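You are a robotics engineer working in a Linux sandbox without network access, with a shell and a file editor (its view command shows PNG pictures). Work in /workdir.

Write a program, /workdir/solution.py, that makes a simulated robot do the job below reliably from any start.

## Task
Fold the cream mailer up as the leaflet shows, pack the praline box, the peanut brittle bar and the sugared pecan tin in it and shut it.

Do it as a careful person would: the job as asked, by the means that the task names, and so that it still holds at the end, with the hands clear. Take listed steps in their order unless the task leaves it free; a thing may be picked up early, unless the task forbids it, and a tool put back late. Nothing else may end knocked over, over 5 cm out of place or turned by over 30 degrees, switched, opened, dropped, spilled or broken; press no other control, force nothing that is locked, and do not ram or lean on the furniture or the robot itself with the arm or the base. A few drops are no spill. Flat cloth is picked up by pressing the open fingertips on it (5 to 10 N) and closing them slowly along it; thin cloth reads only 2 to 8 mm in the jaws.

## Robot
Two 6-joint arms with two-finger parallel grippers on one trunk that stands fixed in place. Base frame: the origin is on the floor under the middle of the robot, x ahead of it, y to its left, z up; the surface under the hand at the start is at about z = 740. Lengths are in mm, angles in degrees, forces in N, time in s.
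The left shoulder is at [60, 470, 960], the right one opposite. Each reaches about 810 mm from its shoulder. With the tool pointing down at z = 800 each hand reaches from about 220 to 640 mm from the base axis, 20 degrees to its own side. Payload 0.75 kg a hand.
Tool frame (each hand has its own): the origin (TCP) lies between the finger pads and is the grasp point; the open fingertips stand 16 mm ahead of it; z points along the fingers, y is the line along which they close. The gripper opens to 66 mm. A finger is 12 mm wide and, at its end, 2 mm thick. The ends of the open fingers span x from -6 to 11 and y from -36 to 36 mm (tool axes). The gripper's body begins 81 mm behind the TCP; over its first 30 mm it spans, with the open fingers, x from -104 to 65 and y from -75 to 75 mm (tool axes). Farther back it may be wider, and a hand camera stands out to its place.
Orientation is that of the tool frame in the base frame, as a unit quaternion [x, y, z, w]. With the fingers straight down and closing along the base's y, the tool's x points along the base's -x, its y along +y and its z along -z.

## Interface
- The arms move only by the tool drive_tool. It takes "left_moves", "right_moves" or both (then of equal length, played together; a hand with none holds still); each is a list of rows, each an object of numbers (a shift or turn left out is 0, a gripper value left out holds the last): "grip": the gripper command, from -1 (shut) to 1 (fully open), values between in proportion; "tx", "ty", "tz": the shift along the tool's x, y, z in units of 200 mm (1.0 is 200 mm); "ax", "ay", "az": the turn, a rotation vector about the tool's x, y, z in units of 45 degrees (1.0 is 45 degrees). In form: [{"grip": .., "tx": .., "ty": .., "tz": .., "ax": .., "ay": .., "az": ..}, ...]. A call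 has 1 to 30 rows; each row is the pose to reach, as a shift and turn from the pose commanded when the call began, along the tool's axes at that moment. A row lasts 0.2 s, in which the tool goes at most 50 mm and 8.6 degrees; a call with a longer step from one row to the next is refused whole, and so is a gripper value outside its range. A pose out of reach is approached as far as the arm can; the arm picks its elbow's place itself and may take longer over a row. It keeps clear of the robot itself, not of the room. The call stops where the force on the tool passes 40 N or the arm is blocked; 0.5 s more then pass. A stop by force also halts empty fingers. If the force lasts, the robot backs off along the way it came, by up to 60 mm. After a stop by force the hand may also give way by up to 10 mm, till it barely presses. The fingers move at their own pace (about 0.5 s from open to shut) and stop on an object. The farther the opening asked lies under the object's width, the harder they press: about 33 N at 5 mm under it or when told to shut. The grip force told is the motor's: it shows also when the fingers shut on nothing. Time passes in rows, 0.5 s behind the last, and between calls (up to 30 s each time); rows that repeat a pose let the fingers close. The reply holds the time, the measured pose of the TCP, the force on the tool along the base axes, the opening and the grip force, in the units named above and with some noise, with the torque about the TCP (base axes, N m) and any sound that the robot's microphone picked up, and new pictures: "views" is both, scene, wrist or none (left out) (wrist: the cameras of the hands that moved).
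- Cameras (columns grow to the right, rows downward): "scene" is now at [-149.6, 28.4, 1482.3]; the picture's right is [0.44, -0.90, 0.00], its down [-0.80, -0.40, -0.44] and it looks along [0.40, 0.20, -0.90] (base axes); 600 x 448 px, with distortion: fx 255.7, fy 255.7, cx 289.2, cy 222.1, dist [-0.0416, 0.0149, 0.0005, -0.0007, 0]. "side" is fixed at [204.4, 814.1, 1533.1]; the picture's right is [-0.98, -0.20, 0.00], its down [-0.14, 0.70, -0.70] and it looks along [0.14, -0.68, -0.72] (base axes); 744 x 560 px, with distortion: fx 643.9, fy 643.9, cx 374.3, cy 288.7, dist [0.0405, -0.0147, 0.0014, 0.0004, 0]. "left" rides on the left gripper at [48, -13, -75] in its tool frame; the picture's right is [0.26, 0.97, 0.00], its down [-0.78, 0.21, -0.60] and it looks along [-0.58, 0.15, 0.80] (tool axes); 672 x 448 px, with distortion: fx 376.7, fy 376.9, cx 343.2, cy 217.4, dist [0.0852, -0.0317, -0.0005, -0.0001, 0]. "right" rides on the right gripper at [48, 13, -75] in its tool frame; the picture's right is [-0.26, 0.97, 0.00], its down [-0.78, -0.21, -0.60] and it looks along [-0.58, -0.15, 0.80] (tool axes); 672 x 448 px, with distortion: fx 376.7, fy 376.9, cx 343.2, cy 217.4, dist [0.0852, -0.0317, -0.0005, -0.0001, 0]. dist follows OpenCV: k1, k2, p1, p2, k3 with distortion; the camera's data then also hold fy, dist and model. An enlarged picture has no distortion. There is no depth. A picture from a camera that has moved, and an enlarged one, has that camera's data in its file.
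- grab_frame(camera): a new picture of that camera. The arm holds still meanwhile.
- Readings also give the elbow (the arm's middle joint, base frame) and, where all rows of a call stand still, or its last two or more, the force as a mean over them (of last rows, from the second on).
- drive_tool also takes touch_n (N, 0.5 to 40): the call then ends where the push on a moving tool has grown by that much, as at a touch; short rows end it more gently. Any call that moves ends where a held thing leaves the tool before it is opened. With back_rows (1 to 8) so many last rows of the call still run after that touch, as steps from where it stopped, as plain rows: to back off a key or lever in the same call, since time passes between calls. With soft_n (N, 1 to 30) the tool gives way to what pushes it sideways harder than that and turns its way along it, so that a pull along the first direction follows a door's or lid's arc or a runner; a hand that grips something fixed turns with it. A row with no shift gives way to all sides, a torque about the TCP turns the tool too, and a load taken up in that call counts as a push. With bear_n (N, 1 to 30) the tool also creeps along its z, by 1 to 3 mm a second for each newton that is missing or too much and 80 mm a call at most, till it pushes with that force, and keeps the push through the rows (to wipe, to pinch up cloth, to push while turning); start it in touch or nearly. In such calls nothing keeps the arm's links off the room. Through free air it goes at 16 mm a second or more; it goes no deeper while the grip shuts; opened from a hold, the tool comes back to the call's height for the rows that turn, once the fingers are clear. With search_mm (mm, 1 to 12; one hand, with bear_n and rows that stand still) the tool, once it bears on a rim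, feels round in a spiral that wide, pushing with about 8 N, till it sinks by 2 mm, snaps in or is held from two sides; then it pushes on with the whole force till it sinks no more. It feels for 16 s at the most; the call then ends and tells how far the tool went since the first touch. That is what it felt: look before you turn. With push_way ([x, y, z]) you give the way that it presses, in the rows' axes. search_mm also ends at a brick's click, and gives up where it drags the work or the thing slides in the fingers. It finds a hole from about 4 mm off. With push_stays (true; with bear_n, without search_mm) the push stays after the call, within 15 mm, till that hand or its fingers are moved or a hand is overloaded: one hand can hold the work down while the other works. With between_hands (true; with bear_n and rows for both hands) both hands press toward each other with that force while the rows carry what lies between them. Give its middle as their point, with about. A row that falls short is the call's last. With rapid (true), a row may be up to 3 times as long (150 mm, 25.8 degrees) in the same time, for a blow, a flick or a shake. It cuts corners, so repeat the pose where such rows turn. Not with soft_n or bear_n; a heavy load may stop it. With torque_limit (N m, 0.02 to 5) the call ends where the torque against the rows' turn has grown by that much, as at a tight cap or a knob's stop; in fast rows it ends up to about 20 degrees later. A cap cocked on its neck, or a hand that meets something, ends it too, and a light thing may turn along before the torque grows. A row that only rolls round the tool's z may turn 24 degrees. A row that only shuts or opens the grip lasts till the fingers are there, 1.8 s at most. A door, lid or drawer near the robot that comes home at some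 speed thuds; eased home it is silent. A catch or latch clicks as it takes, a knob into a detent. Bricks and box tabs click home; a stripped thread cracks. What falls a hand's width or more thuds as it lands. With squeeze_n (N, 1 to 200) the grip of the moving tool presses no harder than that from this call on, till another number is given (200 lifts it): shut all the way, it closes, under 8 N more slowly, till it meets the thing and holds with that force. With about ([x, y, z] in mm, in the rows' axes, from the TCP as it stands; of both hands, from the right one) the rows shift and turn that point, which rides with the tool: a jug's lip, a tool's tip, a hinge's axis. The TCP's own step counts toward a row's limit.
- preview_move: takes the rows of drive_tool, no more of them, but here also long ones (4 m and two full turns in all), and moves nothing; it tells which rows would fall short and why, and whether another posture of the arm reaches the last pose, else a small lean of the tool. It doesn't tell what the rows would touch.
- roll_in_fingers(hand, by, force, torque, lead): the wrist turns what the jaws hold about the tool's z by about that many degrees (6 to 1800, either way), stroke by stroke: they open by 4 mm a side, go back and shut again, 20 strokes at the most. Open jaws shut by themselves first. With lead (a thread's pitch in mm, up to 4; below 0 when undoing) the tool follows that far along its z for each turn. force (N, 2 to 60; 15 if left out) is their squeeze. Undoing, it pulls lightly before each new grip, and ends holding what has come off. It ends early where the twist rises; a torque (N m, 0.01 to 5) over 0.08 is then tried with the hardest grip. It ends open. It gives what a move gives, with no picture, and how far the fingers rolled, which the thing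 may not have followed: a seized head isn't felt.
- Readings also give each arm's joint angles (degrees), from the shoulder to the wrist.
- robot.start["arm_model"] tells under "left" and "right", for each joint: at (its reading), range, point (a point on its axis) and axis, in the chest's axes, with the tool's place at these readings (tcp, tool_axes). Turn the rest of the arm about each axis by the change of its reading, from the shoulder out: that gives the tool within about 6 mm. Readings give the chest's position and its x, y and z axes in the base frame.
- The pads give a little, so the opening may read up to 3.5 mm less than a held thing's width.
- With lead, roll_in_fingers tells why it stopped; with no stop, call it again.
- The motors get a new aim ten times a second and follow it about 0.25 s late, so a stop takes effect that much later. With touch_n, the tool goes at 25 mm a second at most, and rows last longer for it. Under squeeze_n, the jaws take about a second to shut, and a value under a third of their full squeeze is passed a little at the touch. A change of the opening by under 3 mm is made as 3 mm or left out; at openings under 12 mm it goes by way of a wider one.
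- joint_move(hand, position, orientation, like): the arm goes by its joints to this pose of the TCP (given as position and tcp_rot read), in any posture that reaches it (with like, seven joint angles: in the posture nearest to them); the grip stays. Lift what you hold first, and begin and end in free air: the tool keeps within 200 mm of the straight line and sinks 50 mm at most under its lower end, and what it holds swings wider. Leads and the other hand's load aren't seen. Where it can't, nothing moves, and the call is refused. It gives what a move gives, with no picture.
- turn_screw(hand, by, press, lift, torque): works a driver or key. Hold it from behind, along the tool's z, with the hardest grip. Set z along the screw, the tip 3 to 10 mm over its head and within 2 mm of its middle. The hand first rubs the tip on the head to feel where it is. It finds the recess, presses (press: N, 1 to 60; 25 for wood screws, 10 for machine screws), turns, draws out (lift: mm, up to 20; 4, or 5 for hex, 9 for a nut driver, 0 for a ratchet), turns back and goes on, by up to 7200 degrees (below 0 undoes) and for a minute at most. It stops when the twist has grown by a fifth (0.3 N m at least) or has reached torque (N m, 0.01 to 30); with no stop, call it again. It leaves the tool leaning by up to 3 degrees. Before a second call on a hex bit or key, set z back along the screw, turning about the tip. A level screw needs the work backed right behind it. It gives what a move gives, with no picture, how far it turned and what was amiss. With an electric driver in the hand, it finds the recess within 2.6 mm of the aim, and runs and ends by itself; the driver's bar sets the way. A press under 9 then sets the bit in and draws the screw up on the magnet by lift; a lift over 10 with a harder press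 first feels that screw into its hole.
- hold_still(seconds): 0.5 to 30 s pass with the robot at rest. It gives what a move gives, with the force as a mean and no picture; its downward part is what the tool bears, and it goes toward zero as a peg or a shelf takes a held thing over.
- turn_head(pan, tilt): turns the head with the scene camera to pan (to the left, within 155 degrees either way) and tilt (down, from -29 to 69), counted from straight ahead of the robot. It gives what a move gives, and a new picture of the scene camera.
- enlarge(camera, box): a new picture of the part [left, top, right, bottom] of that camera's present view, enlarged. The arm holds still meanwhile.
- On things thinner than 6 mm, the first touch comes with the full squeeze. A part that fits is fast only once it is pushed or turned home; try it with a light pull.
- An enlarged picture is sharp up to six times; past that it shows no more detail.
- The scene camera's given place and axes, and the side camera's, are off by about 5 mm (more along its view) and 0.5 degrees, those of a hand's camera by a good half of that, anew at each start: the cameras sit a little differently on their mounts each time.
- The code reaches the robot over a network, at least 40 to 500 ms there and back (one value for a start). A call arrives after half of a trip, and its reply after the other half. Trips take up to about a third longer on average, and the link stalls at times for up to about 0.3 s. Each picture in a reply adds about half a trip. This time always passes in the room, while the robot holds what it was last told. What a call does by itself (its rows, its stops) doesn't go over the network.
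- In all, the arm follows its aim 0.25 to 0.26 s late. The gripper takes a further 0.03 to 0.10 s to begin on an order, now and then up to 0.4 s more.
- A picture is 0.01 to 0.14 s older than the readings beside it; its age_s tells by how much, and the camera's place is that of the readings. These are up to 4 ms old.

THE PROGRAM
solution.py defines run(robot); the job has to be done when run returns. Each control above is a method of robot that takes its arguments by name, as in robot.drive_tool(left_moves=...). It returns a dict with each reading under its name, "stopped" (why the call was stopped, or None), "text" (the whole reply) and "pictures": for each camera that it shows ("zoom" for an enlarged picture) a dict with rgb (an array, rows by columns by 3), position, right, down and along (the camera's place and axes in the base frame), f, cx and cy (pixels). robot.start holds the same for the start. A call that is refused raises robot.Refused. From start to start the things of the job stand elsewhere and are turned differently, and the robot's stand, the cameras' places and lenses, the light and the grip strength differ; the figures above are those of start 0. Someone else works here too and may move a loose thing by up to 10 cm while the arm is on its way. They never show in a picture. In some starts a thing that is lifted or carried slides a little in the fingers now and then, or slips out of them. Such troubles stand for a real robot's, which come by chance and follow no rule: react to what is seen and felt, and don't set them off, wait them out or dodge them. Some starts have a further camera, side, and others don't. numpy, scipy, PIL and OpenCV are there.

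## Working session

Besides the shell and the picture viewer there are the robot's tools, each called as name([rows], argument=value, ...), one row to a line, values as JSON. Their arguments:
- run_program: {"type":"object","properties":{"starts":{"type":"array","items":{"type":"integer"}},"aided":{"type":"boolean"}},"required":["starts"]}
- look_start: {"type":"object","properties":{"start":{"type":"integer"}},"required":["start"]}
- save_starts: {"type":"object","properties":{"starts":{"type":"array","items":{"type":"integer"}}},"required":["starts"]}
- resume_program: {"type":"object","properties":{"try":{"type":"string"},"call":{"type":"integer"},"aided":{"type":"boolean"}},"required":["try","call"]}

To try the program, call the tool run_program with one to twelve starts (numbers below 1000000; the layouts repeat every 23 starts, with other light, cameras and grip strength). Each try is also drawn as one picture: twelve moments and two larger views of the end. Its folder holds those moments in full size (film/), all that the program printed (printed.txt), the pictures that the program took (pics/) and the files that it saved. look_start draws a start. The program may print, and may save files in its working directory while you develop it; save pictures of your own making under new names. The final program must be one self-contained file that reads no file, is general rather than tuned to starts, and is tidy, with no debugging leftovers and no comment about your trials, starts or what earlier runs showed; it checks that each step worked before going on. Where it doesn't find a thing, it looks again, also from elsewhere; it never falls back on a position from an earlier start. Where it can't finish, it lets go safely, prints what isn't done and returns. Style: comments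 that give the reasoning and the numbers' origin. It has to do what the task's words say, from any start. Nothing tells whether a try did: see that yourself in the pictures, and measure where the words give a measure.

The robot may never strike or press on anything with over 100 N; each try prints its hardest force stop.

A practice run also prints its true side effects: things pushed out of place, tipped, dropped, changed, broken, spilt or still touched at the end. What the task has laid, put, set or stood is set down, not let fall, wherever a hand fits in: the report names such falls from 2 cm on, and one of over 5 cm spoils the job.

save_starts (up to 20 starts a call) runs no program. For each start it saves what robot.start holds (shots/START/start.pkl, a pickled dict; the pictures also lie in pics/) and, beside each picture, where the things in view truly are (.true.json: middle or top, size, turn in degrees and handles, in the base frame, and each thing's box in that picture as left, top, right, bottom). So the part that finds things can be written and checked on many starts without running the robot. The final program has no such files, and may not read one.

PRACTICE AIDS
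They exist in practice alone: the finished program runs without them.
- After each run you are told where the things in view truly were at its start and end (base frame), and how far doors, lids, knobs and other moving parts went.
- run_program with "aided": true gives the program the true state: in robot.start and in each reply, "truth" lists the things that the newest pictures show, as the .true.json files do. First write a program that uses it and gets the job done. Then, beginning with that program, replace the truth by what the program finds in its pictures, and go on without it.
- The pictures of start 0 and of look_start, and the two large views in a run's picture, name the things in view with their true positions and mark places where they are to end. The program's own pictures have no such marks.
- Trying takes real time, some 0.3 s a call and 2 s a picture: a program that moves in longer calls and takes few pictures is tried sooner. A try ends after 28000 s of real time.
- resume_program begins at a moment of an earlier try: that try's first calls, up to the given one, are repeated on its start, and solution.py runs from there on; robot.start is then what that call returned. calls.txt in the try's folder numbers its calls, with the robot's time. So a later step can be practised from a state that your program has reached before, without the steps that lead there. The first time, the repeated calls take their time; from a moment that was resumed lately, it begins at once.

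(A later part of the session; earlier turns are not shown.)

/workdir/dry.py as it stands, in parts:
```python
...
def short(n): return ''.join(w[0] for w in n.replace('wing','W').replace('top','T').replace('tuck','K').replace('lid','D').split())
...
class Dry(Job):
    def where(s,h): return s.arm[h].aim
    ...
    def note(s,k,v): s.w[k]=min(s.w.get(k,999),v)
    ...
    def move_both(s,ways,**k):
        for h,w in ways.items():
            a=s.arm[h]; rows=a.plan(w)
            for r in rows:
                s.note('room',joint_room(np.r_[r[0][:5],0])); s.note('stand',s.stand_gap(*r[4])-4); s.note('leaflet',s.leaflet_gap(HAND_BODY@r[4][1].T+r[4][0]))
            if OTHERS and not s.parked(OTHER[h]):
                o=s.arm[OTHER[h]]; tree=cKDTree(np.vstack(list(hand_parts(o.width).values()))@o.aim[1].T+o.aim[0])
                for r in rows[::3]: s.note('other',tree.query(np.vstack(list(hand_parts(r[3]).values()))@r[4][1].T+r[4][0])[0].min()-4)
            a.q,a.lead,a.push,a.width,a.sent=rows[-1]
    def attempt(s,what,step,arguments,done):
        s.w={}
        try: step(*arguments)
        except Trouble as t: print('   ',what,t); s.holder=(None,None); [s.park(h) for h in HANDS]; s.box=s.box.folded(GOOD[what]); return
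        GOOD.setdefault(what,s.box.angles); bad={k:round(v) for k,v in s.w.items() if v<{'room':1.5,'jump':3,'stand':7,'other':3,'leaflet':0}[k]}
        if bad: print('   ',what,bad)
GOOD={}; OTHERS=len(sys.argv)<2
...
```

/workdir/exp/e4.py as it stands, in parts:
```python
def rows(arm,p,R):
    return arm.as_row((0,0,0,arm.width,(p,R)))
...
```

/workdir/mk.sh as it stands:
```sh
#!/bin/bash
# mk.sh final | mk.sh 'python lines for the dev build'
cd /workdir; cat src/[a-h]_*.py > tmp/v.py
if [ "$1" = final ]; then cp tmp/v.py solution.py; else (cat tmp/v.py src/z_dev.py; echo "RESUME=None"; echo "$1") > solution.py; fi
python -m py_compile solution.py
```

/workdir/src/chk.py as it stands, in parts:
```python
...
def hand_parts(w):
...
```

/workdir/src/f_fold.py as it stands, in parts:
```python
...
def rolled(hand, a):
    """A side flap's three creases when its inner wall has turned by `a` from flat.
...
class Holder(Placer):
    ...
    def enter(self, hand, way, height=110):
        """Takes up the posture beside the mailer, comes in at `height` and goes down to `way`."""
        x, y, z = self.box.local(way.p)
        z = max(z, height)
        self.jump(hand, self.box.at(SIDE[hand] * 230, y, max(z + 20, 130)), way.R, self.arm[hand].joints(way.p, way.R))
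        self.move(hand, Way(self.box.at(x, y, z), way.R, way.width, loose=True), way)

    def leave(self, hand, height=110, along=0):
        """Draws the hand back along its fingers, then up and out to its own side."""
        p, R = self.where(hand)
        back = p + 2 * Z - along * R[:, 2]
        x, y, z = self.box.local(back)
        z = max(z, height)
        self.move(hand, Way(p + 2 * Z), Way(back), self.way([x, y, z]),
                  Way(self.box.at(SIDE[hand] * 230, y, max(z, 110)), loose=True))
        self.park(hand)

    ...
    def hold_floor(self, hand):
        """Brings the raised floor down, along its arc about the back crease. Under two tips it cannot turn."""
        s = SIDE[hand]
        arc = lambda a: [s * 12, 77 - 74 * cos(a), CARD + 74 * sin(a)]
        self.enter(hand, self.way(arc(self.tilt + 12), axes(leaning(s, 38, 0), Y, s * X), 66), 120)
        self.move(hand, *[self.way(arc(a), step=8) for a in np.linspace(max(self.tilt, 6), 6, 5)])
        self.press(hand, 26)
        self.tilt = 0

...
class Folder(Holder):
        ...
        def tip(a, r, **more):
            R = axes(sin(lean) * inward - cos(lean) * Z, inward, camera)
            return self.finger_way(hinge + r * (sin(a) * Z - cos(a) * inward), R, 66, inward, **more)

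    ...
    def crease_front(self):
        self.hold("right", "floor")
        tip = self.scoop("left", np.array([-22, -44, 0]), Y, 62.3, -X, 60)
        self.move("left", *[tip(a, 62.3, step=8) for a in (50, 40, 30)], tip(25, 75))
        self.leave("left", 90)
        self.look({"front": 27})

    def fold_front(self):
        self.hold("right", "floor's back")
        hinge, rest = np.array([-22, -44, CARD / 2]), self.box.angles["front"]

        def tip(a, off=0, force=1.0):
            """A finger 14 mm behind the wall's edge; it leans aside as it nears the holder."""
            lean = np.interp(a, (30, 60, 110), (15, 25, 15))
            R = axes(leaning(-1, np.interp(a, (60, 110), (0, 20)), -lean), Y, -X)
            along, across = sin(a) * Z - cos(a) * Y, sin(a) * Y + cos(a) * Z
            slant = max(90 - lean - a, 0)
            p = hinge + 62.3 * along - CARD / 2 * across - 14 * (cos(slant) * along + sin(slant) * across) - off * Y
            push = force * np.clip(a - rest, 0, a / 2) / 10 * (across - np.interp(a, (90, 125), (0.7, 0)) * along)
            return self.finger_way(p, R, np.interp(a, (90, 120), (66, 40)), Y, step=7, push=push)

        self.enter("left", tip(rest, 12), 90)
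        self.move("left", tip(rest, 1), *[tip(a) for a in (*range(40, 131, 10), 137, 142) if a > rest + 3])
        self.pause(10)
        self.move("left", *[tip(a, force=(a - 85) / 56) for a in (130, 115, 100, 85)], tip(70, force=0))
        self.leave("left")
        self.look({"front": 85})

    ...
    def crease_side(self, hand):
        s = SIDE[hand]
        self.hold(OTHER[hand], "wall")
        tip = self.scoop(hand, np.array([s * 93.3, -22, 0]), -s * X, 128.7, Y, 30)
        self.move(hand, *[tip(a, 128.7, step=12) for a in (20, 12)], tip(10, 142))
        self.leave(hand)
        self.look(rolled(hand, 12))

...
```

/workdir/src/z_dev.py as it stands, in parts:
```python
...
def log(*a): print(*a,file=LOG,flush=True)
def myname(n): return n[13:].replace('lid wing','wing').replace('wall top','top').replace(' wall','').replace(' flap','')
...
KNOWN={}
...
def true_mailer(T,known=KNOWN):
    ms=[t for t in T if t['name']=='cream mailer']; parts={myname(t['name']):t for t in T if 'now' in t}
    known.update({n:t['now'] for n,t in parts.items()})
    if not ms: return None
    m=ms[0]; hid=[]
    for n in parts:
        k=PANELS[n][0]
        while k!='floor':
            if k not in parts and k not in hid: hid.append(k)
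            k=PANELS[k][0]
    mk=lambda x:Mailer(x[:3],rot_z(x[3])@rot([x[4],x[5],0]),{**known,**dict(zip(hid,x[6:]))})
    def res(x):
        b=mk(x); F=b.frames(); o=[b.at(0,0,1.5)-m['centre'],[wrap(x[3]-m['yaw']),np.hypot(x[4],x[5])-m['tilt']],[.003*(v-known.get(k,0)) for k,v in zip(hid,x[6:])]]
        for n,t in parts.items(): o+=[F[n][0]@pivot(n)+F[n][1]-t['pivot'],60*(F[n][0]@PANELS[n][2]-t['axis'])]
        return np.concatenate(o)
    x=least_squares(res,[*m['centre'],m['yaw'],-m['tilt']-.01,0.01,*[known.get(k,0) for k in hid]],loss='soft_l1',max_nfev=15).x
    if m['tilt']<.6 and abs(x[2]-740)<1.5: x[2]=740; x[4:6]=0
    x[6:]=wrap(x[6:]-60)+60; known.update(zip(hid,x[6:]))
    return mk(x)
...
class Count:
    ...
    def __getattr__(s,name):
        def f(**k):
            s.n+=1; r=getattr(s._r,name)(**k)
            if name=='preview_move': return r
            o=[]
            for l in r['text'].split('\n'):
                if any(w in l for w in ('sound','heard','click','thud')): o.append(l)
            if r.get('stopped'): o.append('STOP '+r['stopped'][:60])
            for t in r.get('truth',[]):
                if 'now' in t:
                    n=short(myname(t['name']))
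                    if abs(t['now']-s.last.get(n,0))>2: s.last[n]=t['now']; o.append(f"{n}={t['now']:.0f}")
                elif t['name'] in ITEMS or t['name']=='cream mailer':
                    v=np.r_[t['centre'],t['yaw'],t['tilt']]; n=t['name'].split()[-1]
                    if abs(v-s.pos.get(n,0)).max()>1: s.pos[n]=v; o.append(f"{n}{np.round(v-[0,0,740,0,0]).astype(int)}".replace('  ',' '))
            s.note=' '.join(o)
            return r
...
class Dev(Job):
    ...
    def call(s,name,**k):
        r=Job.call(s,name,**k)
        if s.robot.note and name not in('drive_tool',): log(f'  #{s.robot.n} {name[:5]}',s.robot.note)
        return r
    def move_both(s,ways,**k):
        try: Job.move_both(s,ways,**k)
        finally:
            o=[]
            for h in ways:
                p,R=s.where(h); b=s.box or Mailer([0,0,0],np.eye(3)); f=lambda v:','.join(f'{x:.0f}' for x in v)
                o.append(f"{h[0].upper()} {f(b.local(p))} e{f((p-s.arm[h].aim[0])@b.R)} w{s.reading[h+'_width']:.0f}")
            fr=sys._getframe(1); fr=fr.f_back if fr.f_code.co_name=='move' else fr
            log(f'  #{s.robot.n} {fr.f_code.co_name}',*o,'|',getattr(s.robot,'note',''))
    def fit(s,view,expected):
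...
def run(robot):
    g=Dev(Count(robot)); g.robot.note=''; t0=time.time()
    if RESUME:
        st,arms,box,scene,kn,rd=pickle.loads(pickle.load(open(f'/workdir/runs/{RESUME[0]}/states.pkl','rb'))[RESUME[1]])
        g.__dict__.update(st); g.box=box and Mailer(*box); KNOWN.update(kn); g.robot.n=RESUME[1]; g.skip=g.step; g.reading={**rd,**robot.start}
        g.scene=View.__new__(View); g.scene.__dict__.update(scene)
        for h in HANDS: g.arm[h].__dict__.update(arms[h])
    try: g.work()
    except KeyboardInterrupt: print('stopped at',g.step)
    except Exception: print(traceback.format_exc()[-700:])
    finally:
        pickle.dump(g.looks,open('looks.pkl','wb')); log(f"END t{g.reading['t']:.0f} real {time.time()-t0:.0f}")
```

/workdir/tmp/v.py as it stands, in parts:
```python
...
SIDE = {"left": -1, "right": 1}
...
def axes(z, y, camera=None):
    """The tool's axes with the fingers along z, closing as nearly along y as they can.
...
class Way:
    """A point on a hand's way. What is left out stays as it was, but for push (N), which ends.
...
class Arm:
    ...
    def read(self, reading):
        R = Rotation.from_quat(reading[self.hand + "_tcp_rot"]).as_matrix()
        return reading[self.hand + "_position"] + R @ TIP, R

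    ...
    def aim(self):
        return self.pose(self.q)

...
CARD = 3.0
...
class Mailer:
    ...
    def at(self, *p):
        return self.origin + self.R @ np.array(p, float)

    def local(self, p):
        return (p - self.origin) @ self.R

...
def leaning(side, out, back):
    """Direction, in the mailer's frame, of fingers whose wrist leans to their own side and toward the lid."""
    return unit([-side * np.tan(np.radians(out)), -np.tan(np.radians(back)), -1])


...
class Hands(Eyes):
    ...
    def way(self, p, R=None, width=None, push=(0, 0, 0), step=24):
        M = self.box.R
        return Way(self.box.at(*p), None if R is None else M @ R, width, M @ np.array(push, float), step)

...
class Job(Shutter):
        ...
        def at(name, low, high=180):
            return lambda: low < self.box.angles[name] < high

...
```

```bash
cd /workdir; python - <<'E'
s=open('src/f_fold.py').read()
s=s.replace("arc = lambda a: [s * 12,","arc = lambda a: [s * 14,").replace("axes(leaning(s, 38, 0), Y, s * X), 66)","axes(leaning(s, 44, 0), Y, s * X), 66)")
s=s.replace("-s * X, 128.7, Y, 30)","-s * X, 128.7, Y, 40)").replace("for a in (20, 12)], tip(10, 142))","for a in (30, 20, 14)], tip(12, 142))").replace("rolled(hand, 12)","rolled(hand, 14)")
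s=s.replace("way.R, way.width, loose=True), way)","way.R, way.width, step=38, loose=True), way)")
s=s.replace('''Way(back), self.way([x, y, z]),
                  Way(self.box.at(SIDE[hand] * 230, y, max(z, 110)), loose=True))''','''Way(back), self.way([x, y, z], step=38),
                  Way(self.box.at(SIDE[hand] * 230, y, max(z, 110)), step=38, loose=True))''')
open('src/f_fold.py','w').write(s)
s=open('src/z_dev.py').read()
s=s.replace("n=short(myname(t['name']))\n","n=short(myname(t['name'])); KNOWN[myname(t['name'])]=t['now']\n")
s=s.replace("s.note=' '.join(o)","s.note+=' '+' '.join(o) if o else ''")
s=s.replace("log(f'  #{s.robot.n} {name[:5]}',s.robot.note)","log(f'  #{s.robot.n} {name[:5]}',s.robot.note); s.robot.note=''")
s=s.replace("            log(f'  #{s.robot.n} {fr.f_code.co_name}',*o,'|',getattr(s.robot,'note',''))","            if s.robot.note or fr.f_code.co_name not in('enter','leave','lift_off') or max(abs(s.where(h)[0]-s.arm[h].aim[0]).max() for h in ways)>3: log(f'  #{s.robot.n} {fr.f_code.co_name}',*o,'|'+s.robot.note)\n            s.robot.note=''")
s=s.replace(",max_nfev=15","")
s=s.replace("    except KeyboardInterrupt: print('stopped at',g.step)","    except KeyboardInterrupt: print('stopped at',g.step)")
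open('src/z_dev.py','w').write(s)
E
sed -i "s/'other':3/'other':12/" dry.py; ./mk.sh 'Dev.TRIES=2'; python dry.py
```

```text
373 0 -90 0
    crease the front wall {'other': -1}
    fold the front wall up {'other': 1}
```

```bash
cd /workdir; python - <<'E'
s=open('dry.py').read()
s=s.replace("for r in rows[::3]: s.note('other',tree.query(np.vstack(list(hand_parts(r[3]).values()))@r[4][1].T+r[4][0])[0].min()-4)",
"""names=[k for k,v in hand_parts(o.width).items() for _ in v]
                for r in rows[::3]:
                    for k,v in hand_parts(r[3]).items():
                        d,i=tree.query(v@r[4][1].T+r[4][0])
                        if d.min()-4<s.w.get('other',999): s.why=(k,names[i[d.argmin()]],s.box.local(r[4][0]))
                        s.note('other',d.min()-4)""")
s=s.replace("print('   ',what,bad)","print('   ',what,bad,s.why if 'other' in bad else '')")
open('dry.py','w').write(s)
E
python dry.py
```

```text
373 0 -90 0
    crease the front wall {'other': -1} ('f+1', 'dummy', array([-15., -39.,  82.]))
    fold the front wall up {'other': 1} ('dummy', 'dummy', array([-15., -66.,  35.]))
```

```bash
cd /workdir; python - <<'E'
s=open('src/f_fold.py').read()
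s=s.replace("arc = lambda a: [s * 14,","arc = lambda a: [s * 18,").replace("axes(leaning(s, 44, 0), Y, s * X), 66)","axes(leaning(s, 46, 0), Y, s * X), 66)")
s=s.replace("np.array([-22, -44, 0])","np.array([-26, -44, 0])")
s=s.replace("np.interp(a, (60, 110), (0, 20))","np.interp(a, (60, 110), (6, 20))").replace("np.array([-22, -44, CARD / 2])","np.array([-24, -44, CARD / 2])")
open('src/f_fold.py','w').write(s)
E
./mk.sh 'Dev.TRIES=2'; python dry.py; python dry.py '[(365,-15,-88,618,-1),(378,-15,-88,700,-1),(378,15,-94,700,1)]'
```

```text
373 0 -90 0
    crease the front wall {'other': 12} ('f+1', 'dummy', array([-19., -39.,  82.]))
    fold the front wall up {'other': 3} ('dummy', 'dummy', array([-18., -66.,  35.]))
365 -15 -88 -1
    crease the back wall {'stand': 0} 
    crease the front wall {'stand': -1} 
    fold the front wall up {'stand': -2} 
378 -15 -88 -1
    crease the back wall {'stand': 4} 
    crease the front wall {'stand': 3} 
378 15 -94 1
```

run_program(starts=[8,13,22,3], aided=true)

```text
start 8: the program ran to its end; ended at 966 s after 667 calls; force stops 0; side effects: gift box lid is still touched; gift box right roll is still touched; picture: runs/061_start8/film.png
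truly, at the start (base frame, mm): cream mailer middle [345.0, -20.0, 741.0], turned -82.0 degrees; praline box middle [389.0, 372.0, 748.0], turned 133.0 degrees; cream mailer inside top [349.0, -19.0, 743.0], turned -82.0 degrees; peanut brittle bar middle [514.0, -241.0, 748.0], turned -21.0 degrees; sugared pecan tin middle [386.0, -298.0, 748.0], turned -5.0 degrees; cream mailer left outer wall middle [327.0, 104.0, 741.0], turned to -0.0 degrees (shut 90.0, open 0.0); cream mailer right inner wall middle [373.0, -212.0, 741.0], turned to -0.0 degrees (shut 90.0, open 0.0); cream mailer left back ear middle [402.0, 99.0, 741.0], turned to 0.0 degrees (shut 90.0, open 0.0); cream mailer right wall top middle [368.0, -178.0, 741.0], turned to -0.0 degrees (shut 90.0, open 0.0); cream mailer left wall top middle [322.0, 138.0, 741.0], turned to -0.0 degrees (shut 90.0, open 0.0); cream mailer left front ear middle [256.0, 77.0, 741.0], turned to -0.0 degrees (shut 90.0, open 0.0); cream mailer right outer wall middle [363.0, -144.0, 741.0], turned to -0.0 degrees (shut 90.0, open 0.0); cream mailer left inner wall middle [317.0, 172.0, 741.0], turned to -0.0 degrees (shut 90.0, open 0.0); cream mailer back wall middle [420.0, -9.0, 741.0], turned to -0.0 degrees (shut 90.0, open 0.0); cream mailer right front ear middle [288.0, -138.0, 741.0], turned to -0.0 degrees (shut 90.0, open 0.0); cream mailer front wall middle [270.0, -31.0, 741.0], turned to 0.0 degrees (shut 90.0, open 0.0)
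truly, at the end (base frame, mm): cream mailer middle [352.0, 11.0, 742.0], turned -73.0 degrees; praline box middle [363.0, 20.0, 751.0], turned 107.0 degrees; cream mailer inside top [356.0, 12.0, 743.0], turned -73.0 degrees; peanut brittle bar middle [362.0, 7.0, 767.0], turned 107.0 degrees; sugared pecan tin middle [363.0, 4.0, 783.0], turned 74.0 degrees; cream mailer right wall top middle [378.0, -76.0, 804.0], turned to 95.5 degrees (shut 90.0, open 0.0); cream mailer right lid wing middle [371.0, -53.0, 798.0], turned to 135.1 degrees (shut 90.0, open 0.0); cream mailer right front ear middle [354.0, -83.0, 772.0], turned to 89.3 degrees (shut 90.0, open 0.0); cream mailer right outer wall middle [379.0, -79.0, 773.0], turned to 89.5 degrees (shut 90.0, open 0.0); cream mailer right inner wall middle [377.0, -72.0, 773.0], turned to 83.8 degrees (shut 90.0, open 0.0); cream mailer right back ear middle [402.0, -68.0, 771.0], turned to 89.3 degrees (shut 90.0, open 0.0); cream mailer lid middle [354.0, 11.0, 814.0], turned to 76.4 degrees (shut 90.0, open 0.0); cream mailer tuck flap middle [313.0, -1.0, 795.0], turned to 100.7 degrees (shut 90.0, open 0.0); cream mailer front wall middle [309.0, -2.0, 773.0], turned to 88.9 degrees (shut 90.0, open 0.0); cream mailer back wall middle [394.0, 24.0, 773.0], turned to 90.8 degrees (shut 90.0, open 0.0); cream mailer left lid wing middle [328.0, 84.0, 792.0], turned to 101.4 degrees (shut 90.0, open 0.0)
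truly, parts that move: cream mailer left outer wall turns from 90 (shut) to 0 (open) degrees: -0 at the start, -0 to 90.4 on the way, 89.5 at the end; cream mailer right inner wall turns from 90 (shut) to 0 (open) degrees: -0 at the start, -0 to 110.2 on the way, 83.8 at the end; cream mailer left back ear turns from 90 (shut) to 0 (open) degrees: 0 at the start, -9.2 to 138.9 on the way, 89.3 at the end; cream mailer right wall top turns from 90 (shut) to 0 (open) degrees: -0 at the start, -0 to 95.5 on the way, 95.5 at the end; cream mailer left wall top turns from 90 (shut) to 0 (open) degrees: -0 at the start, -0 to 92.9 on the way, 88.7 at the end; cream mailer left front ear turns from 90 (shut) to 0 (open) degrees: -0 at the start, -13.1 to 141.2 on the way, 89.3 at the end; cream mailer right outer wall turns from 90 (shut) to 0 (open) degrees: -0 at the start, -0 to 90.4 on the way, 89.5 at the end; cream mailer left inner wall turns from 90 (shut) to 0 (open) degrees: -0 at the start, -0 to 110.1 on the way, 90.6 at the end
again: shut the lid #645
again: shut the lid #667
stopped at shut the lid

start 13: the program ran to its end; ended at 1006 s after 675 calls; force stops 0; side effects: none; picture: runs/061_start13/film.png
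truly, at the start (base frame, mm): cream mailer middle [370.0, 71.0, 741.0], turned -88.0 degrees; praline box middle [413.0, 461.0, 748.0], turned 78.0 degrees; cream mailer inside top [374.0, 71.0, 743.0], turned -88.0 degrees; peanut brittle bar middle [644.0, -88.0, 748.0], turned -5.0 degrees; sugared pecan tin middle [520.0, -260.0, 748.0], turned -15.0 degrees; cream mailer left outer wall middle [365.0, 196.0, 741.0], turned to -0.0 degrees (shut 90.0, open 0.0); cream mailer left wall top middle [363.0, 231.0, 741.0], turned to -0.0 degrees (shut 90.0, open 0.0); cream mailer left back ear middle [439.0, 183.0, 741.0], turned to 0.0 degrees (shut 90.0, open 0.0); cream mailer right outer wall middle [375.0, -54.0, 741.0], turned to -0.0 degrees (shut 90.0, open 0.0); cream mailer right wall top middle [377.0, -89.0, 741.0], turned to -0.0 degrees (shut 90.0, open 0.0); cream mailer right front ear middle [301.0, -41.0, 741.0], turned to -0.0 degrees (shut 90.0, open 0.0); cream mailer left inner wall middle [362.0, 265.0, 741.0], turned to -0.0 degrees (shut 90.0, open 0.0); cream mailer right inner wall middle [378.0, -122.0, 741.0], turned to -0.0 degrees (shut 90.0, open 0.0); cream mailer left front ear middle [292.0, 177.0, 741.0], turned to -0.0 degrees (shut 90.0, open 0.0); cream mailer right back ear middle [448.0, -35.0, 741.0], turned to 0.0 degrees (shut 90.0, open 0.0); cream mailer left lid wing middle [514.0, 182.0, 741.0], turned to 0.0 degrees (shut 90.0, open 0.0)
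truly, at the end (base frame, mm): cream mailer middle [374.0, -3.0, 741.0], turned -90.0 degrees; praline box middle [386.0, 2.0, 751.0], turned -90.0 degrees; cream mailer inside top [378.0, -3.0, 743.0], turned -90.0 degrees; peanut brittle bar middle [381.0, -9.0, 767.0], turned 90.0 degrees; sugared pecan tin middle [381.0, -9.0, 783.0], turned 52.0 degrees; cream mailer right wall top middle [374.0, -93.0, 805.0], turned to 79.8 degrees (shut 90.0, open 0.0); cream mailer left wall top middle [374.0, 88.0, 805.0], turned to 81.3 degrees (shut 90.0, open 0.0); cream mailer right front ear middle [349.0, -93.0, 772.0], turned to 89.3 degrees (shut 90.0, open 0.0); cream mailer right outer wall middle [374.0, -96.0, 773.0], turned to 89.6 degrees (shut 90.0, open 0.0); cream mailer left front ear middle [349.0, 87.0, 772.0], turned to 89.3 degrees (shut 90.0, open 0.0)
truly, parts that move: cream mailer left outer wall turns from 90 (shut) to 0 (open) degrees: -0 at the start, -0 to 90.4 on the way, 89.6 at the end; cream mailer left wall top turns from 90 (shut) to 0 (open) degrees: -0 at the start, -0 to 88.3 on the way, 81.3 at the end; cream mailer left back ear turns from 90 (shut) to 0 (open) degrees: 0 at the start, -8.9 to 138.3 on the way, 89.3 at the end; cream mailer right outer wall turns from 90 (shut) to 0 (open) degrees: -0 at the start, -0 to 90.4 on the way, 89.6 at the end; cream mailer right wall top turns from 90 (shut) to 0 (open) degrees: -0 at the start, -0 to 89.7 on the way, 79.8 at the end; cream mailer right front ear turns from 90 (shut) to 0 (open) degrees: -0 at the start, -16.8 to 138.5 on the way, 89.3 at the end; cream mailer left inner wall turns from 90 (shut) to 0 (open) degrees: -0 at the start, -0 to 111 on the way, 97.9 at the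 end; cream mailer right inner wall turns from 90 (shut) to 0 (open) degrees: -0 at the start, -0 to 109.4 on the way, 99.5 at the end
The mailer is folded, packed and shut.

start 22: the program ran to its end; ended at 329 s after 200 calls; force stops 0; side effects: gift box is still touched; picture: runs/061_start22/film.png
truly, at the start (base frame, mm): cream mailer middle [323.0, 11.0, 741.0], turned -100.0 degrees; praline box middle [552.0, 235.0, 748.0], turned -106.0 degrees; cream mailer inside top [327.0, 11.0, 743.0], turned -100.0 degrees; peanut brittle bar middle [444.0, -261.0, 748.0], turned 33.0 degrees; sugared pecan tin middle [249.0, -363.0, 748.0], turned -26.0 degrees; cream mailer left outer wall middle [344.0, 134.0, 741.0], turned to -0.0 degrees (shut 90.0, open 0.0); cream mailer left back ear middle [414.0, 106.0, 741.0], turned to 0.0 degrees (shut 90.0, open 0.0); cream mailer left wall top middle [350.0, 169.0, 741.0], turned to -0.0 degrees (shut 90.0, open 0.0); cream mailer left front ear middle [269.0, 131.0, 741.0], turned to -0.0 degrees (shut 90.0, open 0.0); cream mailer left inner wall middle [356.0, 202.0, 741.0], turned to -0.0 degrees (shut 90.0, open 0.0); cream mailer back wall middle [398.0, -2.0, 741.0], turned to -0.0 degrees (shut 90.0, open 0.0); cream mailer front wall middle [249.0, 24.0, 741.0], turned to -0.0 degrees (shut 90.0, open 0.0); cream mailer left lid wing middle [487.0, 89.0, 741.0], turned to 0.0 degrees (shut 90.0, open 0.0); cream mailer right inner wall middle [290.0, -180.0, 741.0], turned to -0.0 degrees (shut 90.0, open 0.0); cream mailer lid middle [470.0, -14.0, 741.0], turned to -0.0 degrees (shut 90.0, open 0.0); cream mailer right wall top middle [296.0, -146.0, 741.0], turned to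 -0.0 degrees (shut 90.0, open 0.0)
truly, at the end (base frame, mm): cream mailer middle [367.0, 0.0, 741.0], turned -92.0 degrees; praline box middle [552.0, 235.0, 748.0], turned -106.0 degrees; cream mailer inside top [371.0, 0.0, 743.0], turned -92.0 degrees; peanut brittle bar middle [395.0, -354.0, 748.0], turned 25.0 degrees; sugared pecan tin middle [249.0, -363.0, 748.0], turned -26.0 degrees; cream mailer back wall middle [435.0, -2.0, 761.0], turned to 39.1 degrees (shut 90.0, open 0.0); cream mailer front wall middle [292.0, 3.0, 742.0], turned to 0.1 degrees (shut 90.0, open 0.0); cream mailer right outer wall middle [363.0, -124.0, 742.0], turned to 0.4 degrees (shut 90.0, open 0.0); cream mailer right back ear middle [430.0, -111.0, 760.0], turned to 0.1 degrees (shut 90.0, open 0.0); cream mailer right front ear middle [289.0, -106.0, 742.0], turned to 0.0 degrees (shut 90.0, open 0.0); cream mailer lid middle [492.0, -4.0, 808.0], turned to 0.3 degrees (shut 90.0, open 0.0); cream mailer right wall top middle [361.0, -159.0, 742.0], turned to 0.1 degrees (shut 90.0, open 0.0); cream mailer left back ear middle [438.0, 107.0, 760.0], turned to 0.0 degrees (shut 90.0, open 0.0); cream mailer left outer wall middle [371.0, 125.0, 742.0], turned to 0.4 degrees (shut 90.0, open 0.0); cream mailer left front ear middle [297.0, 112.0, 742.0], turned to 0.0 degrees (shut 90.0, open 0.0); cream mailer right lid wing middle [488.0, -108.0, 808.0], turned to 0.1 degrees (shut 90.0, open 0.0)
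truly, parts that move: cream mailer left outer wall turns from 90 (shut) to 0 (open) degrees: -0 at the start, -0 to 2 on the way, 0.4 at the end; cream mailer left back ear turns from 90 (shut) to 0 (open) degrees: 0 at the start, 0 to 0 on the way, 0 at the end; cream mailer left wall top turns from 90 (shut) to 0 (open) degrees: -0 at the start, -0 to 0.1 on the way, 0.1 at the end; cream mailer left front ear turns from 90 (shut) to 0 (open) degrees: -0 at the start, -0 to -0 on the way, 0 at the end; cream mailer left inner wall turns from 90 (shut) to 0 (open) degrees: -0 at the start, -0 to -0 on the way, -0 at the end; cream mailer back wall turns from 90 (shut) to 0 (open) degrees: -0 at the start, -0 to 77.7 on the way, 39.1 at the end; cream mailer front wall turns from 90 (shut) to 0 (open) degrees: -0 at the start, -0 to 6.8 on the way, 0.1 at the end; cream mailer left lid wing turns from 90 (shut) to 0 (open) degrees: 0 at the start, 0 to 0 on the way, 0 at the end
again: crease the front wall #179
again: crease the front wall #200
stopped at crease the front wall

start 3: the program ran to its end; ended at 238 s after 192 calls; force stops 0; side effects: gift box is still touched; picture: runs/061_start3/film.png
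truly, at the start (base frame, mm): cream mailer middle [372.0, 39.0, 741.0], turned -96.0 degrees; praline box middle [592.0, 386.0, 748.0], turned 170.0 degrees; cream mailer inside top [376.0, 38.0, 743.0], turned -96.0 degrees; peanut brittle bar middle [656.0, -143.0, 748.0], turned 159.0 degrees; sugared pecan tin middle [379.0, -303.0, 748.0], turned -49.0 degrees; cream mailer right wall top middle [356.0, -120.0, 741.0], turned to -0.0 degrees (shut 90.0, open 0.0); cream mailer right outer wall middle [360.0, -86.0, 741.0], turned to -0.0 degrees (shut 90.0, open 0.0); cream mailer right inner wall middle [353.0, -154.0, 741.0], turned to -0.0 degrees (shut 90.0, open 0.0); cream mailer right front ear middle [288.0, -63.0, 741.0], turned to -0.0 degrees (shut 90.0, open 0.0); cream mailer right back ear middle [435.0, -77.0, 741.0], turned to 0.0 degrees (shut 90.0, open 0.0); cream mailer left front ear middle [310.0, 154.0, 741.0], turned to -0.0 degrees (shut 90.0, open 0.0); cream mailer front wall middle [297.0, 46.0, 741.0], turned to -0.0 degrees (shut 90.0, open 0.0); cream mailer right lid wing middle [510.0, -80.0, 741.0], turned to 0.0 degrees (shut 90.0, open 0.0); cream mailer back wall middle [448.0, 31.0, 741.0], turned to -0.0 degrees (shut 90.0, open 0.0); cream mailer left outer wall middle [385.0, 163.0, 741.0], turned to -0.0 degrees (shut 90.0, open 0.0); cream mailer left wall top middle [388.0, 198.0, 741.0], turned to -0.0 degrees (shut 90.0, open 0.0)
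truly, at the end (base frame, mm): cream mailer middle [384.0, 4.0, 741.0], turned -93.0 degrees; praline box middle [592.0, 386.0, 748.0], turned 170.0 degrees; cream mailer inside top [388.0, 4.0, 743.0], turned -93.0 degrees; peanut brittle bar middle [439.0, -414.0, 748.0], turned 140.0 degrees; sugared pecan tin middle [379.0, -303.0, 748.0], turned -49.0 degrees; cream mailer back wall middle [453.0, 1.0, 761.0], turned to 38.3 degrees (shut 90.0, open 0.0); cream mailer front wall middle [309.0, 8.0, 741.0], turned to 0.0 degrees (shut 90.0, open 0.0); cream mailer right outer wall middle [378.0, -121.0, 742.0], turned to 0.3 degrees (shut 90.0, open 0.0); cream mailer right back ear middle [446.0, -108.0, 760.0], turned to 0.1 degrees (shut 90.0, open 0.0); cream mailer right front ear middle [305.0, -101.0, 742.0], turned to 0.0 degrees (shut 90.0, open 0.0); cream mailer lid middle [510.0, -2.0, 807.0], turned to 0.3 degrees (shut 90.0, open 0.0); cream mailer right wall top middle [376.0, -155.0, 742.0], turned to 0.1 degrees (shut 90.0, open 0.0); cream mailer left back ear middle [456.0, 110.0, 760.0], turned to 0.1 degrees (shut 90.0, open 0.0); cream mailer left outer wall middle [390.0, 129.0, 742.0], turned to 0.4 degrees (shut 90.0, open 0.0); cream mailer right lid wing middle [504.0, -106.0, 806.0], turned to 0.1 degrees (shut 90.0, open 0.0); cream mailer left front ear middle [315.0, 117.0, 742.0], turned to 0.0 degrees (shut 90.0, open 0.0)
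truly, parts that move: cream mailer right wall top turns from 90 (shut) to 0 (open) degrees: -0 at the start, -0 to 0.1 on the way, 0.1 at the end; cream mailer right outer wall turns from 90 (shut) to 0 (open) degrees: -0 at the start, -0 to 3 on the way, 0.3 at the end; cream mailer right inner wall turns from 90 (shut) to 0 (open) degrees: -0 at the start, -0 to -0 on the way, -0 at the end; cream mailer right front ear turns from 90 (shut) to 0 (open) degrees: -0 at the start, -0 to -0 on the way, 0 at the end; cream mailer right back ear turns from 90 (shut) to 0 (open) degrees: 0 at the start, 0 to 0.1 on the way, 0.1 at the end; cream mailer left front ear turns from 90 (shut) to 0 (open) degrees: -0 at the start, -0 to -0 on the way, 0 at the end; cream mailer front wall turns from 90 (shut) to 0 (open) degrees: -0 at the start, -0 to 7 on the way, 0 at the end; cream mailer right lid wing turns from 90 (shut) to 0 (open) degrees: 0 at the start, 0 to 0.1 on the way, 0.1 at the end
again: crease the front wall #171
again: crease the front wall #192
stopped at crease the front wall
```

```bash
cd /workdir; for s in 22 3; do sed -n '/== .*crease the front/,$p' runs/061_start$s/log.txt | cut -c1-130 | head -14; done;  sed -n '/== .*crease the front/,/== .*fold the back/p' runs/061_start8/log.txt | cut -c1-130; grep CAL runs/061*/log.txt
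```

```text
== #145 t236 crease the front wall
  #151 hold_floor R 20,2,10 e2,-1,-1 w66 | mailer[364  1  2 -92  1] b=39
  #153 feel_down R 14,4,5 e-4,0,5 w66 |
  #155 press R 15,3,5 e1,-1,-1 w66 |
  #161 feel_down L -27,-81,6 e-1,-1,2 w66 |
  #163 feel_down L -27,-81,6 e-1,-1,6 w66 |
  #165 scoop L -26,-74,7 e0,-1,1 w66 |
  #167 scoop L -25,-74,12 e1,-1,-1 w66 | f=6
  #169 scoop L -27,-79,7 e-1,0,-1 w66 | f=1
  #171 scoop L -27,-74,8 e-1,-0,1 w66 |
  #173 scoop L -27,-38,62 e-1,5,2 w66 |
  #175 crease_front L -27,-80,39 e-1,-0,1 w66 |
== again crease the front wall
  #184 feel_down L -28,-82,6 e-2,-2,2 w66 |
== #139 t170 crease the front wall
  #145 hold_floor R 19,3,10 e1,-1,-0 w65 | mailer[381  5  5 -92  4] b=38 ro=1
  #147 feel_down R 15,6,5 e-3,3,5 w65 | mailer[381  5  1 -92  0]
  #149 press R 16,5,4 e1,-1,-1 w65 |
  #155 feel_down L -26,-81,9 e-0,-1,3 w66 |
  #157 scoop L -26,-75,9 e-0,-1,0 w66 |
  #159 scoop L -26,-75,14 e-0,-1,-2 w66 | f=6
  #161 scoop L -26,-80,9 e0,-0,-1 w66 | f=1
  #163 scoop L -27,-75,9 e-1,-0,0 w66 |
  #165 scoop L -27,-38,63 e-1,5,0 w66 | mailer[383  4  1 -93  0]
  #167 crease_front L -25,-80,40 e1,1,-0 w66 |
== again crease the front wall
  #176 feel_down L -27,-81,9 e-1,-1,2 w66 |
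  #178 scoop L -26,-75,9 e-0,-1,0 w66 |
== #143 t161 crease the front wall
  #149 hold_floor R 18,2,10 e0,-1,-1 w66 | mailer[374  1  2 -90  1] b=39
  #151 feel_down R 15,4,5 e-3,1,6 w66 |
  #153 press R 16,5,5 e1,0,-1 w66 |
  #159 feel_down L -28,-82,9 e-2,-2,2 w66 |
  #161 scoop L -26,-76,9 e-0,-1,-0 w66 |
  #163 scoop L -27,-75,14 e-1,-1,-1 w66 | f=6
  #165 scoop L -27,-79,11 e-1,1,0 w66 | f=1
  #167 scoop L -27,-75,9 e-1,-1,0 w66 |
  #169 scoop L -25,-51,57 e1,-8,-5 w66 | f=53
  #171 crease_front L -26,-79,40 e-0,1,-0 w66 | f=23
== #175 t200 fold the front wall up
  #179 hold_floor_back R 19,24,12 e-1,1,1 w0 |
  #181 feel_down R 17,25,4 e-3,2,4 w0 |
  #183 press R 17,25,2 e1,-0,-1 w0 |
  #189 fold_front L -23,10,38 e2,-3,1 w40 | f=139 lfe=-6 rfe=-6 ro=0
  #190 hold_  f=141 lfe=-13 rfe=-13
  #192 fold_front L -23,-32,61 e3,-0,2 w66 | f=84 lfe=-1 rfe=-1
== #196 t239 fold the back wall up
runs/061_start13/log.txt:CAL [ 0.2  0.3 -0.2 -0.8 -1.3  0.3] [-0.3  0.9 -1.2  1.4 -0.8  1.4] [ 0.5  0.2  0.1 -1.   6.9 16.6] (array([5.5, 1.6]), np.float64(0.1))
runs/061_start22/log.txt:CAL [ 0.6  0.1  0.1 -1.1  0.3 -2.2] [ 0.7  0.7 -0.6 -1.1  0.9  0.4] [ 0.1  0.2 -0.1 -1.8 12.1  2.4] (array([-3.6,  0.5]), np.float64(-0.0))
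runs/061_start3/log.txt:CAL [-0.3  0.4 -0.3  0.1  2.1 -0.6] [ 0.4  0.6 -0.6  0.4  0.5 -1.4] [ 0.8 -0.2  0.  -3.3 14.2 15.2] (array([-3.4,  2.2]), np.float64(0.2))
runs/061_start8/log.txt:CAL [-0.2  0.6 -0.5  0.8 -0.8 -4.6] [ 0.2  0.8 -1.2 -0.2 -0.1  1.9] [ 0.9 -0.3 -0.5  2.5  6.7  5.6] (array([ 4.8, -0.1]), np.float64(-0.1))
```

```bash
cd /workdir; sed -n '/== .*crease the right side/,$p' runs/061_start8/log.txt | cut -c1-150 | grep -v "scoop.*|$\|feel_down.*|$\|press.*|$"
```

```text
== #286 t411 crease the right side
  #301 scoop R 158,-22,91 e-2,0,0 w66 | ri=11 rT=12 ro=30
  #303 crease_side R 201,-23,37 e0,-1,-1 w66 | ri=1 rT=1 ro=11
== #307 t440 raise the right side
  #314 raise_side R 45,-13,126 e-1,0,2 w66 | ri=7 rT=8 rfe=89 ro=87 ri=10 rT=11 ro=90
  #317 raise_side R 166,-13,76 e1,-1,-1 w66 | ri=1 rT=1 ro=50 rfe=85
== #321 t470 lock the right side
  #328 roll_side R 87,-17,25 e-4,1,4 w16 | ri=16 rT=92 rfe=89 ro=87 rbe=88 ri=92 ro=89 rT=78
  #330 roll_side R 90,-18,26 e4,-0,1 w8 | ri=110 rT=70
  #332 roll_side R 91,-18,25 e1,0,-0 w8 |
  #334 roll_side R 91,-18,25 e1,0,-1 w9 | ri=107 rT=74
  #336 roll_side R 91,-18,24 e1,-0,-1 w8 | ri=102 rT=78
  #338 roll_side R 91,-19,24 e-0,-1,-0 w8 |
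  #340 roll_side R 91,-18,25 e0,-0,0 w40 |
== #344 t502 crease the left side
  #346 release L -43,-44,37 e1,2,0 w30 | mailer[384 -4  1 -90  0]
  #355 hold_wall R 43,-43,39 e-2,2,1 w2 | mailer[386 -3  2 -90  0]
  #357 hold_wall R 43,-43,38 e0,-0,-0 w2 |
  #369 scoop L -190,-21,16 e-0,1,0 w66 | lo=3
  #375 scoop L -157,-22,92 e3,0,1 w66 | li=10 lT=10 lo=32
  #377 crease_side L -200,-23,38 e0,-1,-0 w66 | li=1 lT=1 lo=12
== #381 t549 raise the left side
  #388 raise_side L -45,-13,125 e1,-0,1 w66 | li=7 lT=8 lfe=89 li=10 lT=12
  #391 raise_side L -166,-14,76 e-1,-2,-2 w66 | li=1 lT=1 lo=50 lfe=85
== #395 t579 lock the left side
  #402 roll_side L -87,-18,25 e4,-0,5 w14 | li=24 lT=88 lfe=89 lo=84 lbe=87 li=99 lo=89 lT=74 lbe=89
  #404 roll_side L -90,-18,27 e-3,-0,2 w8 | mailer[387 -1  2 -90  0] li=110 lT=70
  #406 roll_side L -91,-19,26 e-1,-1,-1 w8 |
  #408 roll_side L -91,-19,26 e-1,-1,-1 w8 |
  #410 roll_side L -91,-19,25 e-1,-1,-2 w8 | li=106 lT=75
  #412 roll_side L -91,-19,25 e-0,-0,-0 w8 |
  #414 roll_side L -92,-19,26 e-1,0,0 w40 | li=103
== #418 t611 lean the lid back
  #420 release R 44,-45,36 e-0,-0,-1 w30 |
  #429 feel_down L -83,-16,69 e2,-1,4 w43 | heard: click lT=80 li=99
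  #431 press L -85,-16,69 e-2,0,-0 w43 | lT=83 li=96
  #433 joint  lT=87 li=92
  #435 enter R 11,30,190 e1,1,1 w0 | lT=90 li=90
  #437 lean_back R 10,60,187 e-0,-1,-2 w0 | b=62
  #439 leave R 230,59,187 e-0,-1,-2 w0 | lT=92 li=87
== #441 t641 pack the praline box
  #443 leave L -229,-17,120 e1,-1,-0 w44 | mailer[387  3  1 -89  0]
  #448 take L -415,-35,54 e-1,1,0 w66 |
  #451 take L -369,6,4 e0,-0,-1 w66 |
  #453 take L -367,8,5 e2,1,-0 w49 |
  #455 take L -367,7,35 e2,0,0 w49 | box[388 371 39 133  0]
  #457 pack L -210,-10,36 e0,-0,1 w49 | box[376 215 39 91  0]
  #460 pack L 1,12,76 e1,-0,1 w49 | box[399  8 80 90  0]
  #462 set_down L -0,12,7 e-0,-0,0 w49 | box[399  9 11 91  0]
  #464 set_down L -0,12,6 e0,0,-0 w55 |
  #466 pack L 0,-0,100 e0,-0,-0 w55 |
== #470 t676 pack the peanut brittle bar
  #474 take R 213,71,55 e-1,1,2 w66 |
  #477 take R 244,127,7 e-0,1,2 w66 |
  #479 take R 242,130,6 e-2,4,1 w40 | bar[ 515 -235  8 -24  0]
  #481 take R 244,128,34 e0,1,-1 w40 | bar[ 513 -237  35 -24  0]
  #483 pack R 210,-10,34 e0,-0,-1 w40 | bar[ 379 -214  36  92  0]
  #486 pack R 0,7,76 e0,0,1 w40 | bar[396 -4 80 92  0]
  #488 set_down R 1,7,23 e1,-0,1 w40 | bar[395 -4 27 91  0]
  #490 set_down R 3,7,23 e2,0,-0 w45 |
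  #492 pack R 0,-1,100 e0,-1,-0 w45 |
== #496 t707 pack the sugared pecan tin
  #500 take R 372,-65,53 e-0,0,0 w66 |
  #503 take R 355,0,6 e-0,1,1 w66 |
  #505 take R 354,3,5 e-1,3,0 w51 |
  #507 take R 355,0,36 e-0,0,1 w51 | tin[ 384 -355  38 -13  0]
  #509 pack R 210,-9,36 e-0,1,1 w51 | tin[ 380 -215  39  58  1]
  #512 pack R -1,7,75 e-1,-0,0 w51 | tin[395 -4 81 58  0]
  #514 set_down R 2,6,37 e2,-1,-1 w51 | tin[394 -6 43 58  0]
  #516 set_down R 2,6,36 e0,-0,-1 w58 |
  #518 pack R -0,1,100 e-0,1,-0 w58 |
== #522 t735 fold the tuck flap
  #530 press L -87,-16,68 e-2,-0,-0 w44 | mailer[387  3  3 -89  1] bar[395 -3 29 91  1] tin[394 -5 45 58  1]
  #531 enlar  box[400  9 13 91  1]
  #536 crease_tuck R 41,129,153 e-1,-1,0 w2 |
  #538 crease_tuck R 42,19,144 e-0,-1,-2 w2 | K=90 D=19
  #539 hold_  mailer[385  4  4 -89  1] box[398 10 13 91  1] lT=90 li=89
  #541 crease_tuck R 101,15,168 e-0,0,-1 w30 | mailer[385  4  2 -89  0] box[398  9 11 90  0] bar[393 -3 27 91  0] tin[392 -5 43 58  0] K=51 D=8
  #543 leave R 229,14,170 e-1,-1,1 w30 | b=79
== #545 t770 crease the right wing
  #550 crease_wing R 101,59,104 e-1,-0,0 w2 |
  #552 crease_wing R 92,41,106 e-1,-1,0 w2 | rW=57
  #554 crease_wing R 124,36,146 e-0,-1,-1 w24 | rW=26
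== #558 t788 fold the right wing
  #563 fold_wing R 47,60,111 e4,3,1 w8 | rW=172 D=5
  #565 fold_wing R 46,60,111 e3,3,0 w7 |
  #568 fold_wing R 115,53,110 e-1,-0,-0 w66 | rW=102
== #572 t814 crease the left wing
  #574 leave L -230,-17,121 e0,-1,1 w44 | b=88
  #581 feel_down R 84,-16,68 e-1,-1,3 w44 | heard: click ri=99
  #583 press R 85,-15,68 e1,0,-1 w44 | rT=87 ri=92
  #585 joint  rT=92 ri=88
  #589 crease_wing L -99,44,106 e3,2,1 w2 | rT=95 ri=84
  #591 crease_wing L -91,24,106 e2,-1,2 w2 | lW=57
  #593 crease_wing L -123,14,144 e1,-0,-1 w24 | lW=27
== #597 t846 fold the left wing
  #602 fold_wing L -45,40,111 e-2,1,-0 w8 | lW=172
  #604 fold_wing L -45,40,111 e-2,1,-0 w7 |
  #607 fold_wing L -116,35,110 e-0,1,-1 w66 | lW=102
== #611 t872 crease the lid
  #616 crease_lid L 17,-9,98 e-3,4,1 w0 | rW=110 D=59 b=91
  #619 crease_lid L 20,19,128 e0,0,1 w0 | rW=102 D=33
== #623 t894 shut the lid
  #628 tuck_in L -0,-14,131 e-0,-0,-1 w59 |
  #630 tuck_in L 0,-20,108 e0,-1,-3 w52 | K=78 D=44
  #632 tuck_in L 1,-12,103 e1,1,1 w36 | K=112 D=47
  #634 tuck_in L 1,-22,84 e1,0,2 w36 | rW=109 D=63
  #636 tuck_in L -2,-34,81 e-2,6,1 w66 | K=108 D=58
  #638 tuck_in L 1,-35,85 e1,12,21 w65 | K=106 rW=118 D=66
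  #641 tuck_in L -1,-43,113 e-1,5,2 w66 | rW=121
== again shut the lid
  #650 tuck_in L -0,-13,116 e-0,-1,-1 w44 |
  #652 tuck_in L -4,-16,109 e-4,2,-2 w52 |
  #654 tuck_in L -5,-2,102 e-5,11,-0 w36 |
  #656 tuck_in L -6,-6,102 e-6,16,20 w35 | rW=127 D=70
  #658 tuck_in L -7,-16,95 e-7,24,15 w65 | mailer[364  9  2 -80  0] box[376 17 11 100  0] bar[373  4 27 101  0] tin[373  1 43 67  0] D=76 rW=135 K=101
  #660 tuck_in L -6,-24,83 e-6,23,18 w65 | mailer[352 11  2 -73  0] box[363 20 11 106  0] bar[362  7 27 107  0] tin[363  4 43 74  0]
  #663 tuck_in L -1,-44,112 e-1,3,1 w66 |
== again shut the lid
END t966 real 1709
```

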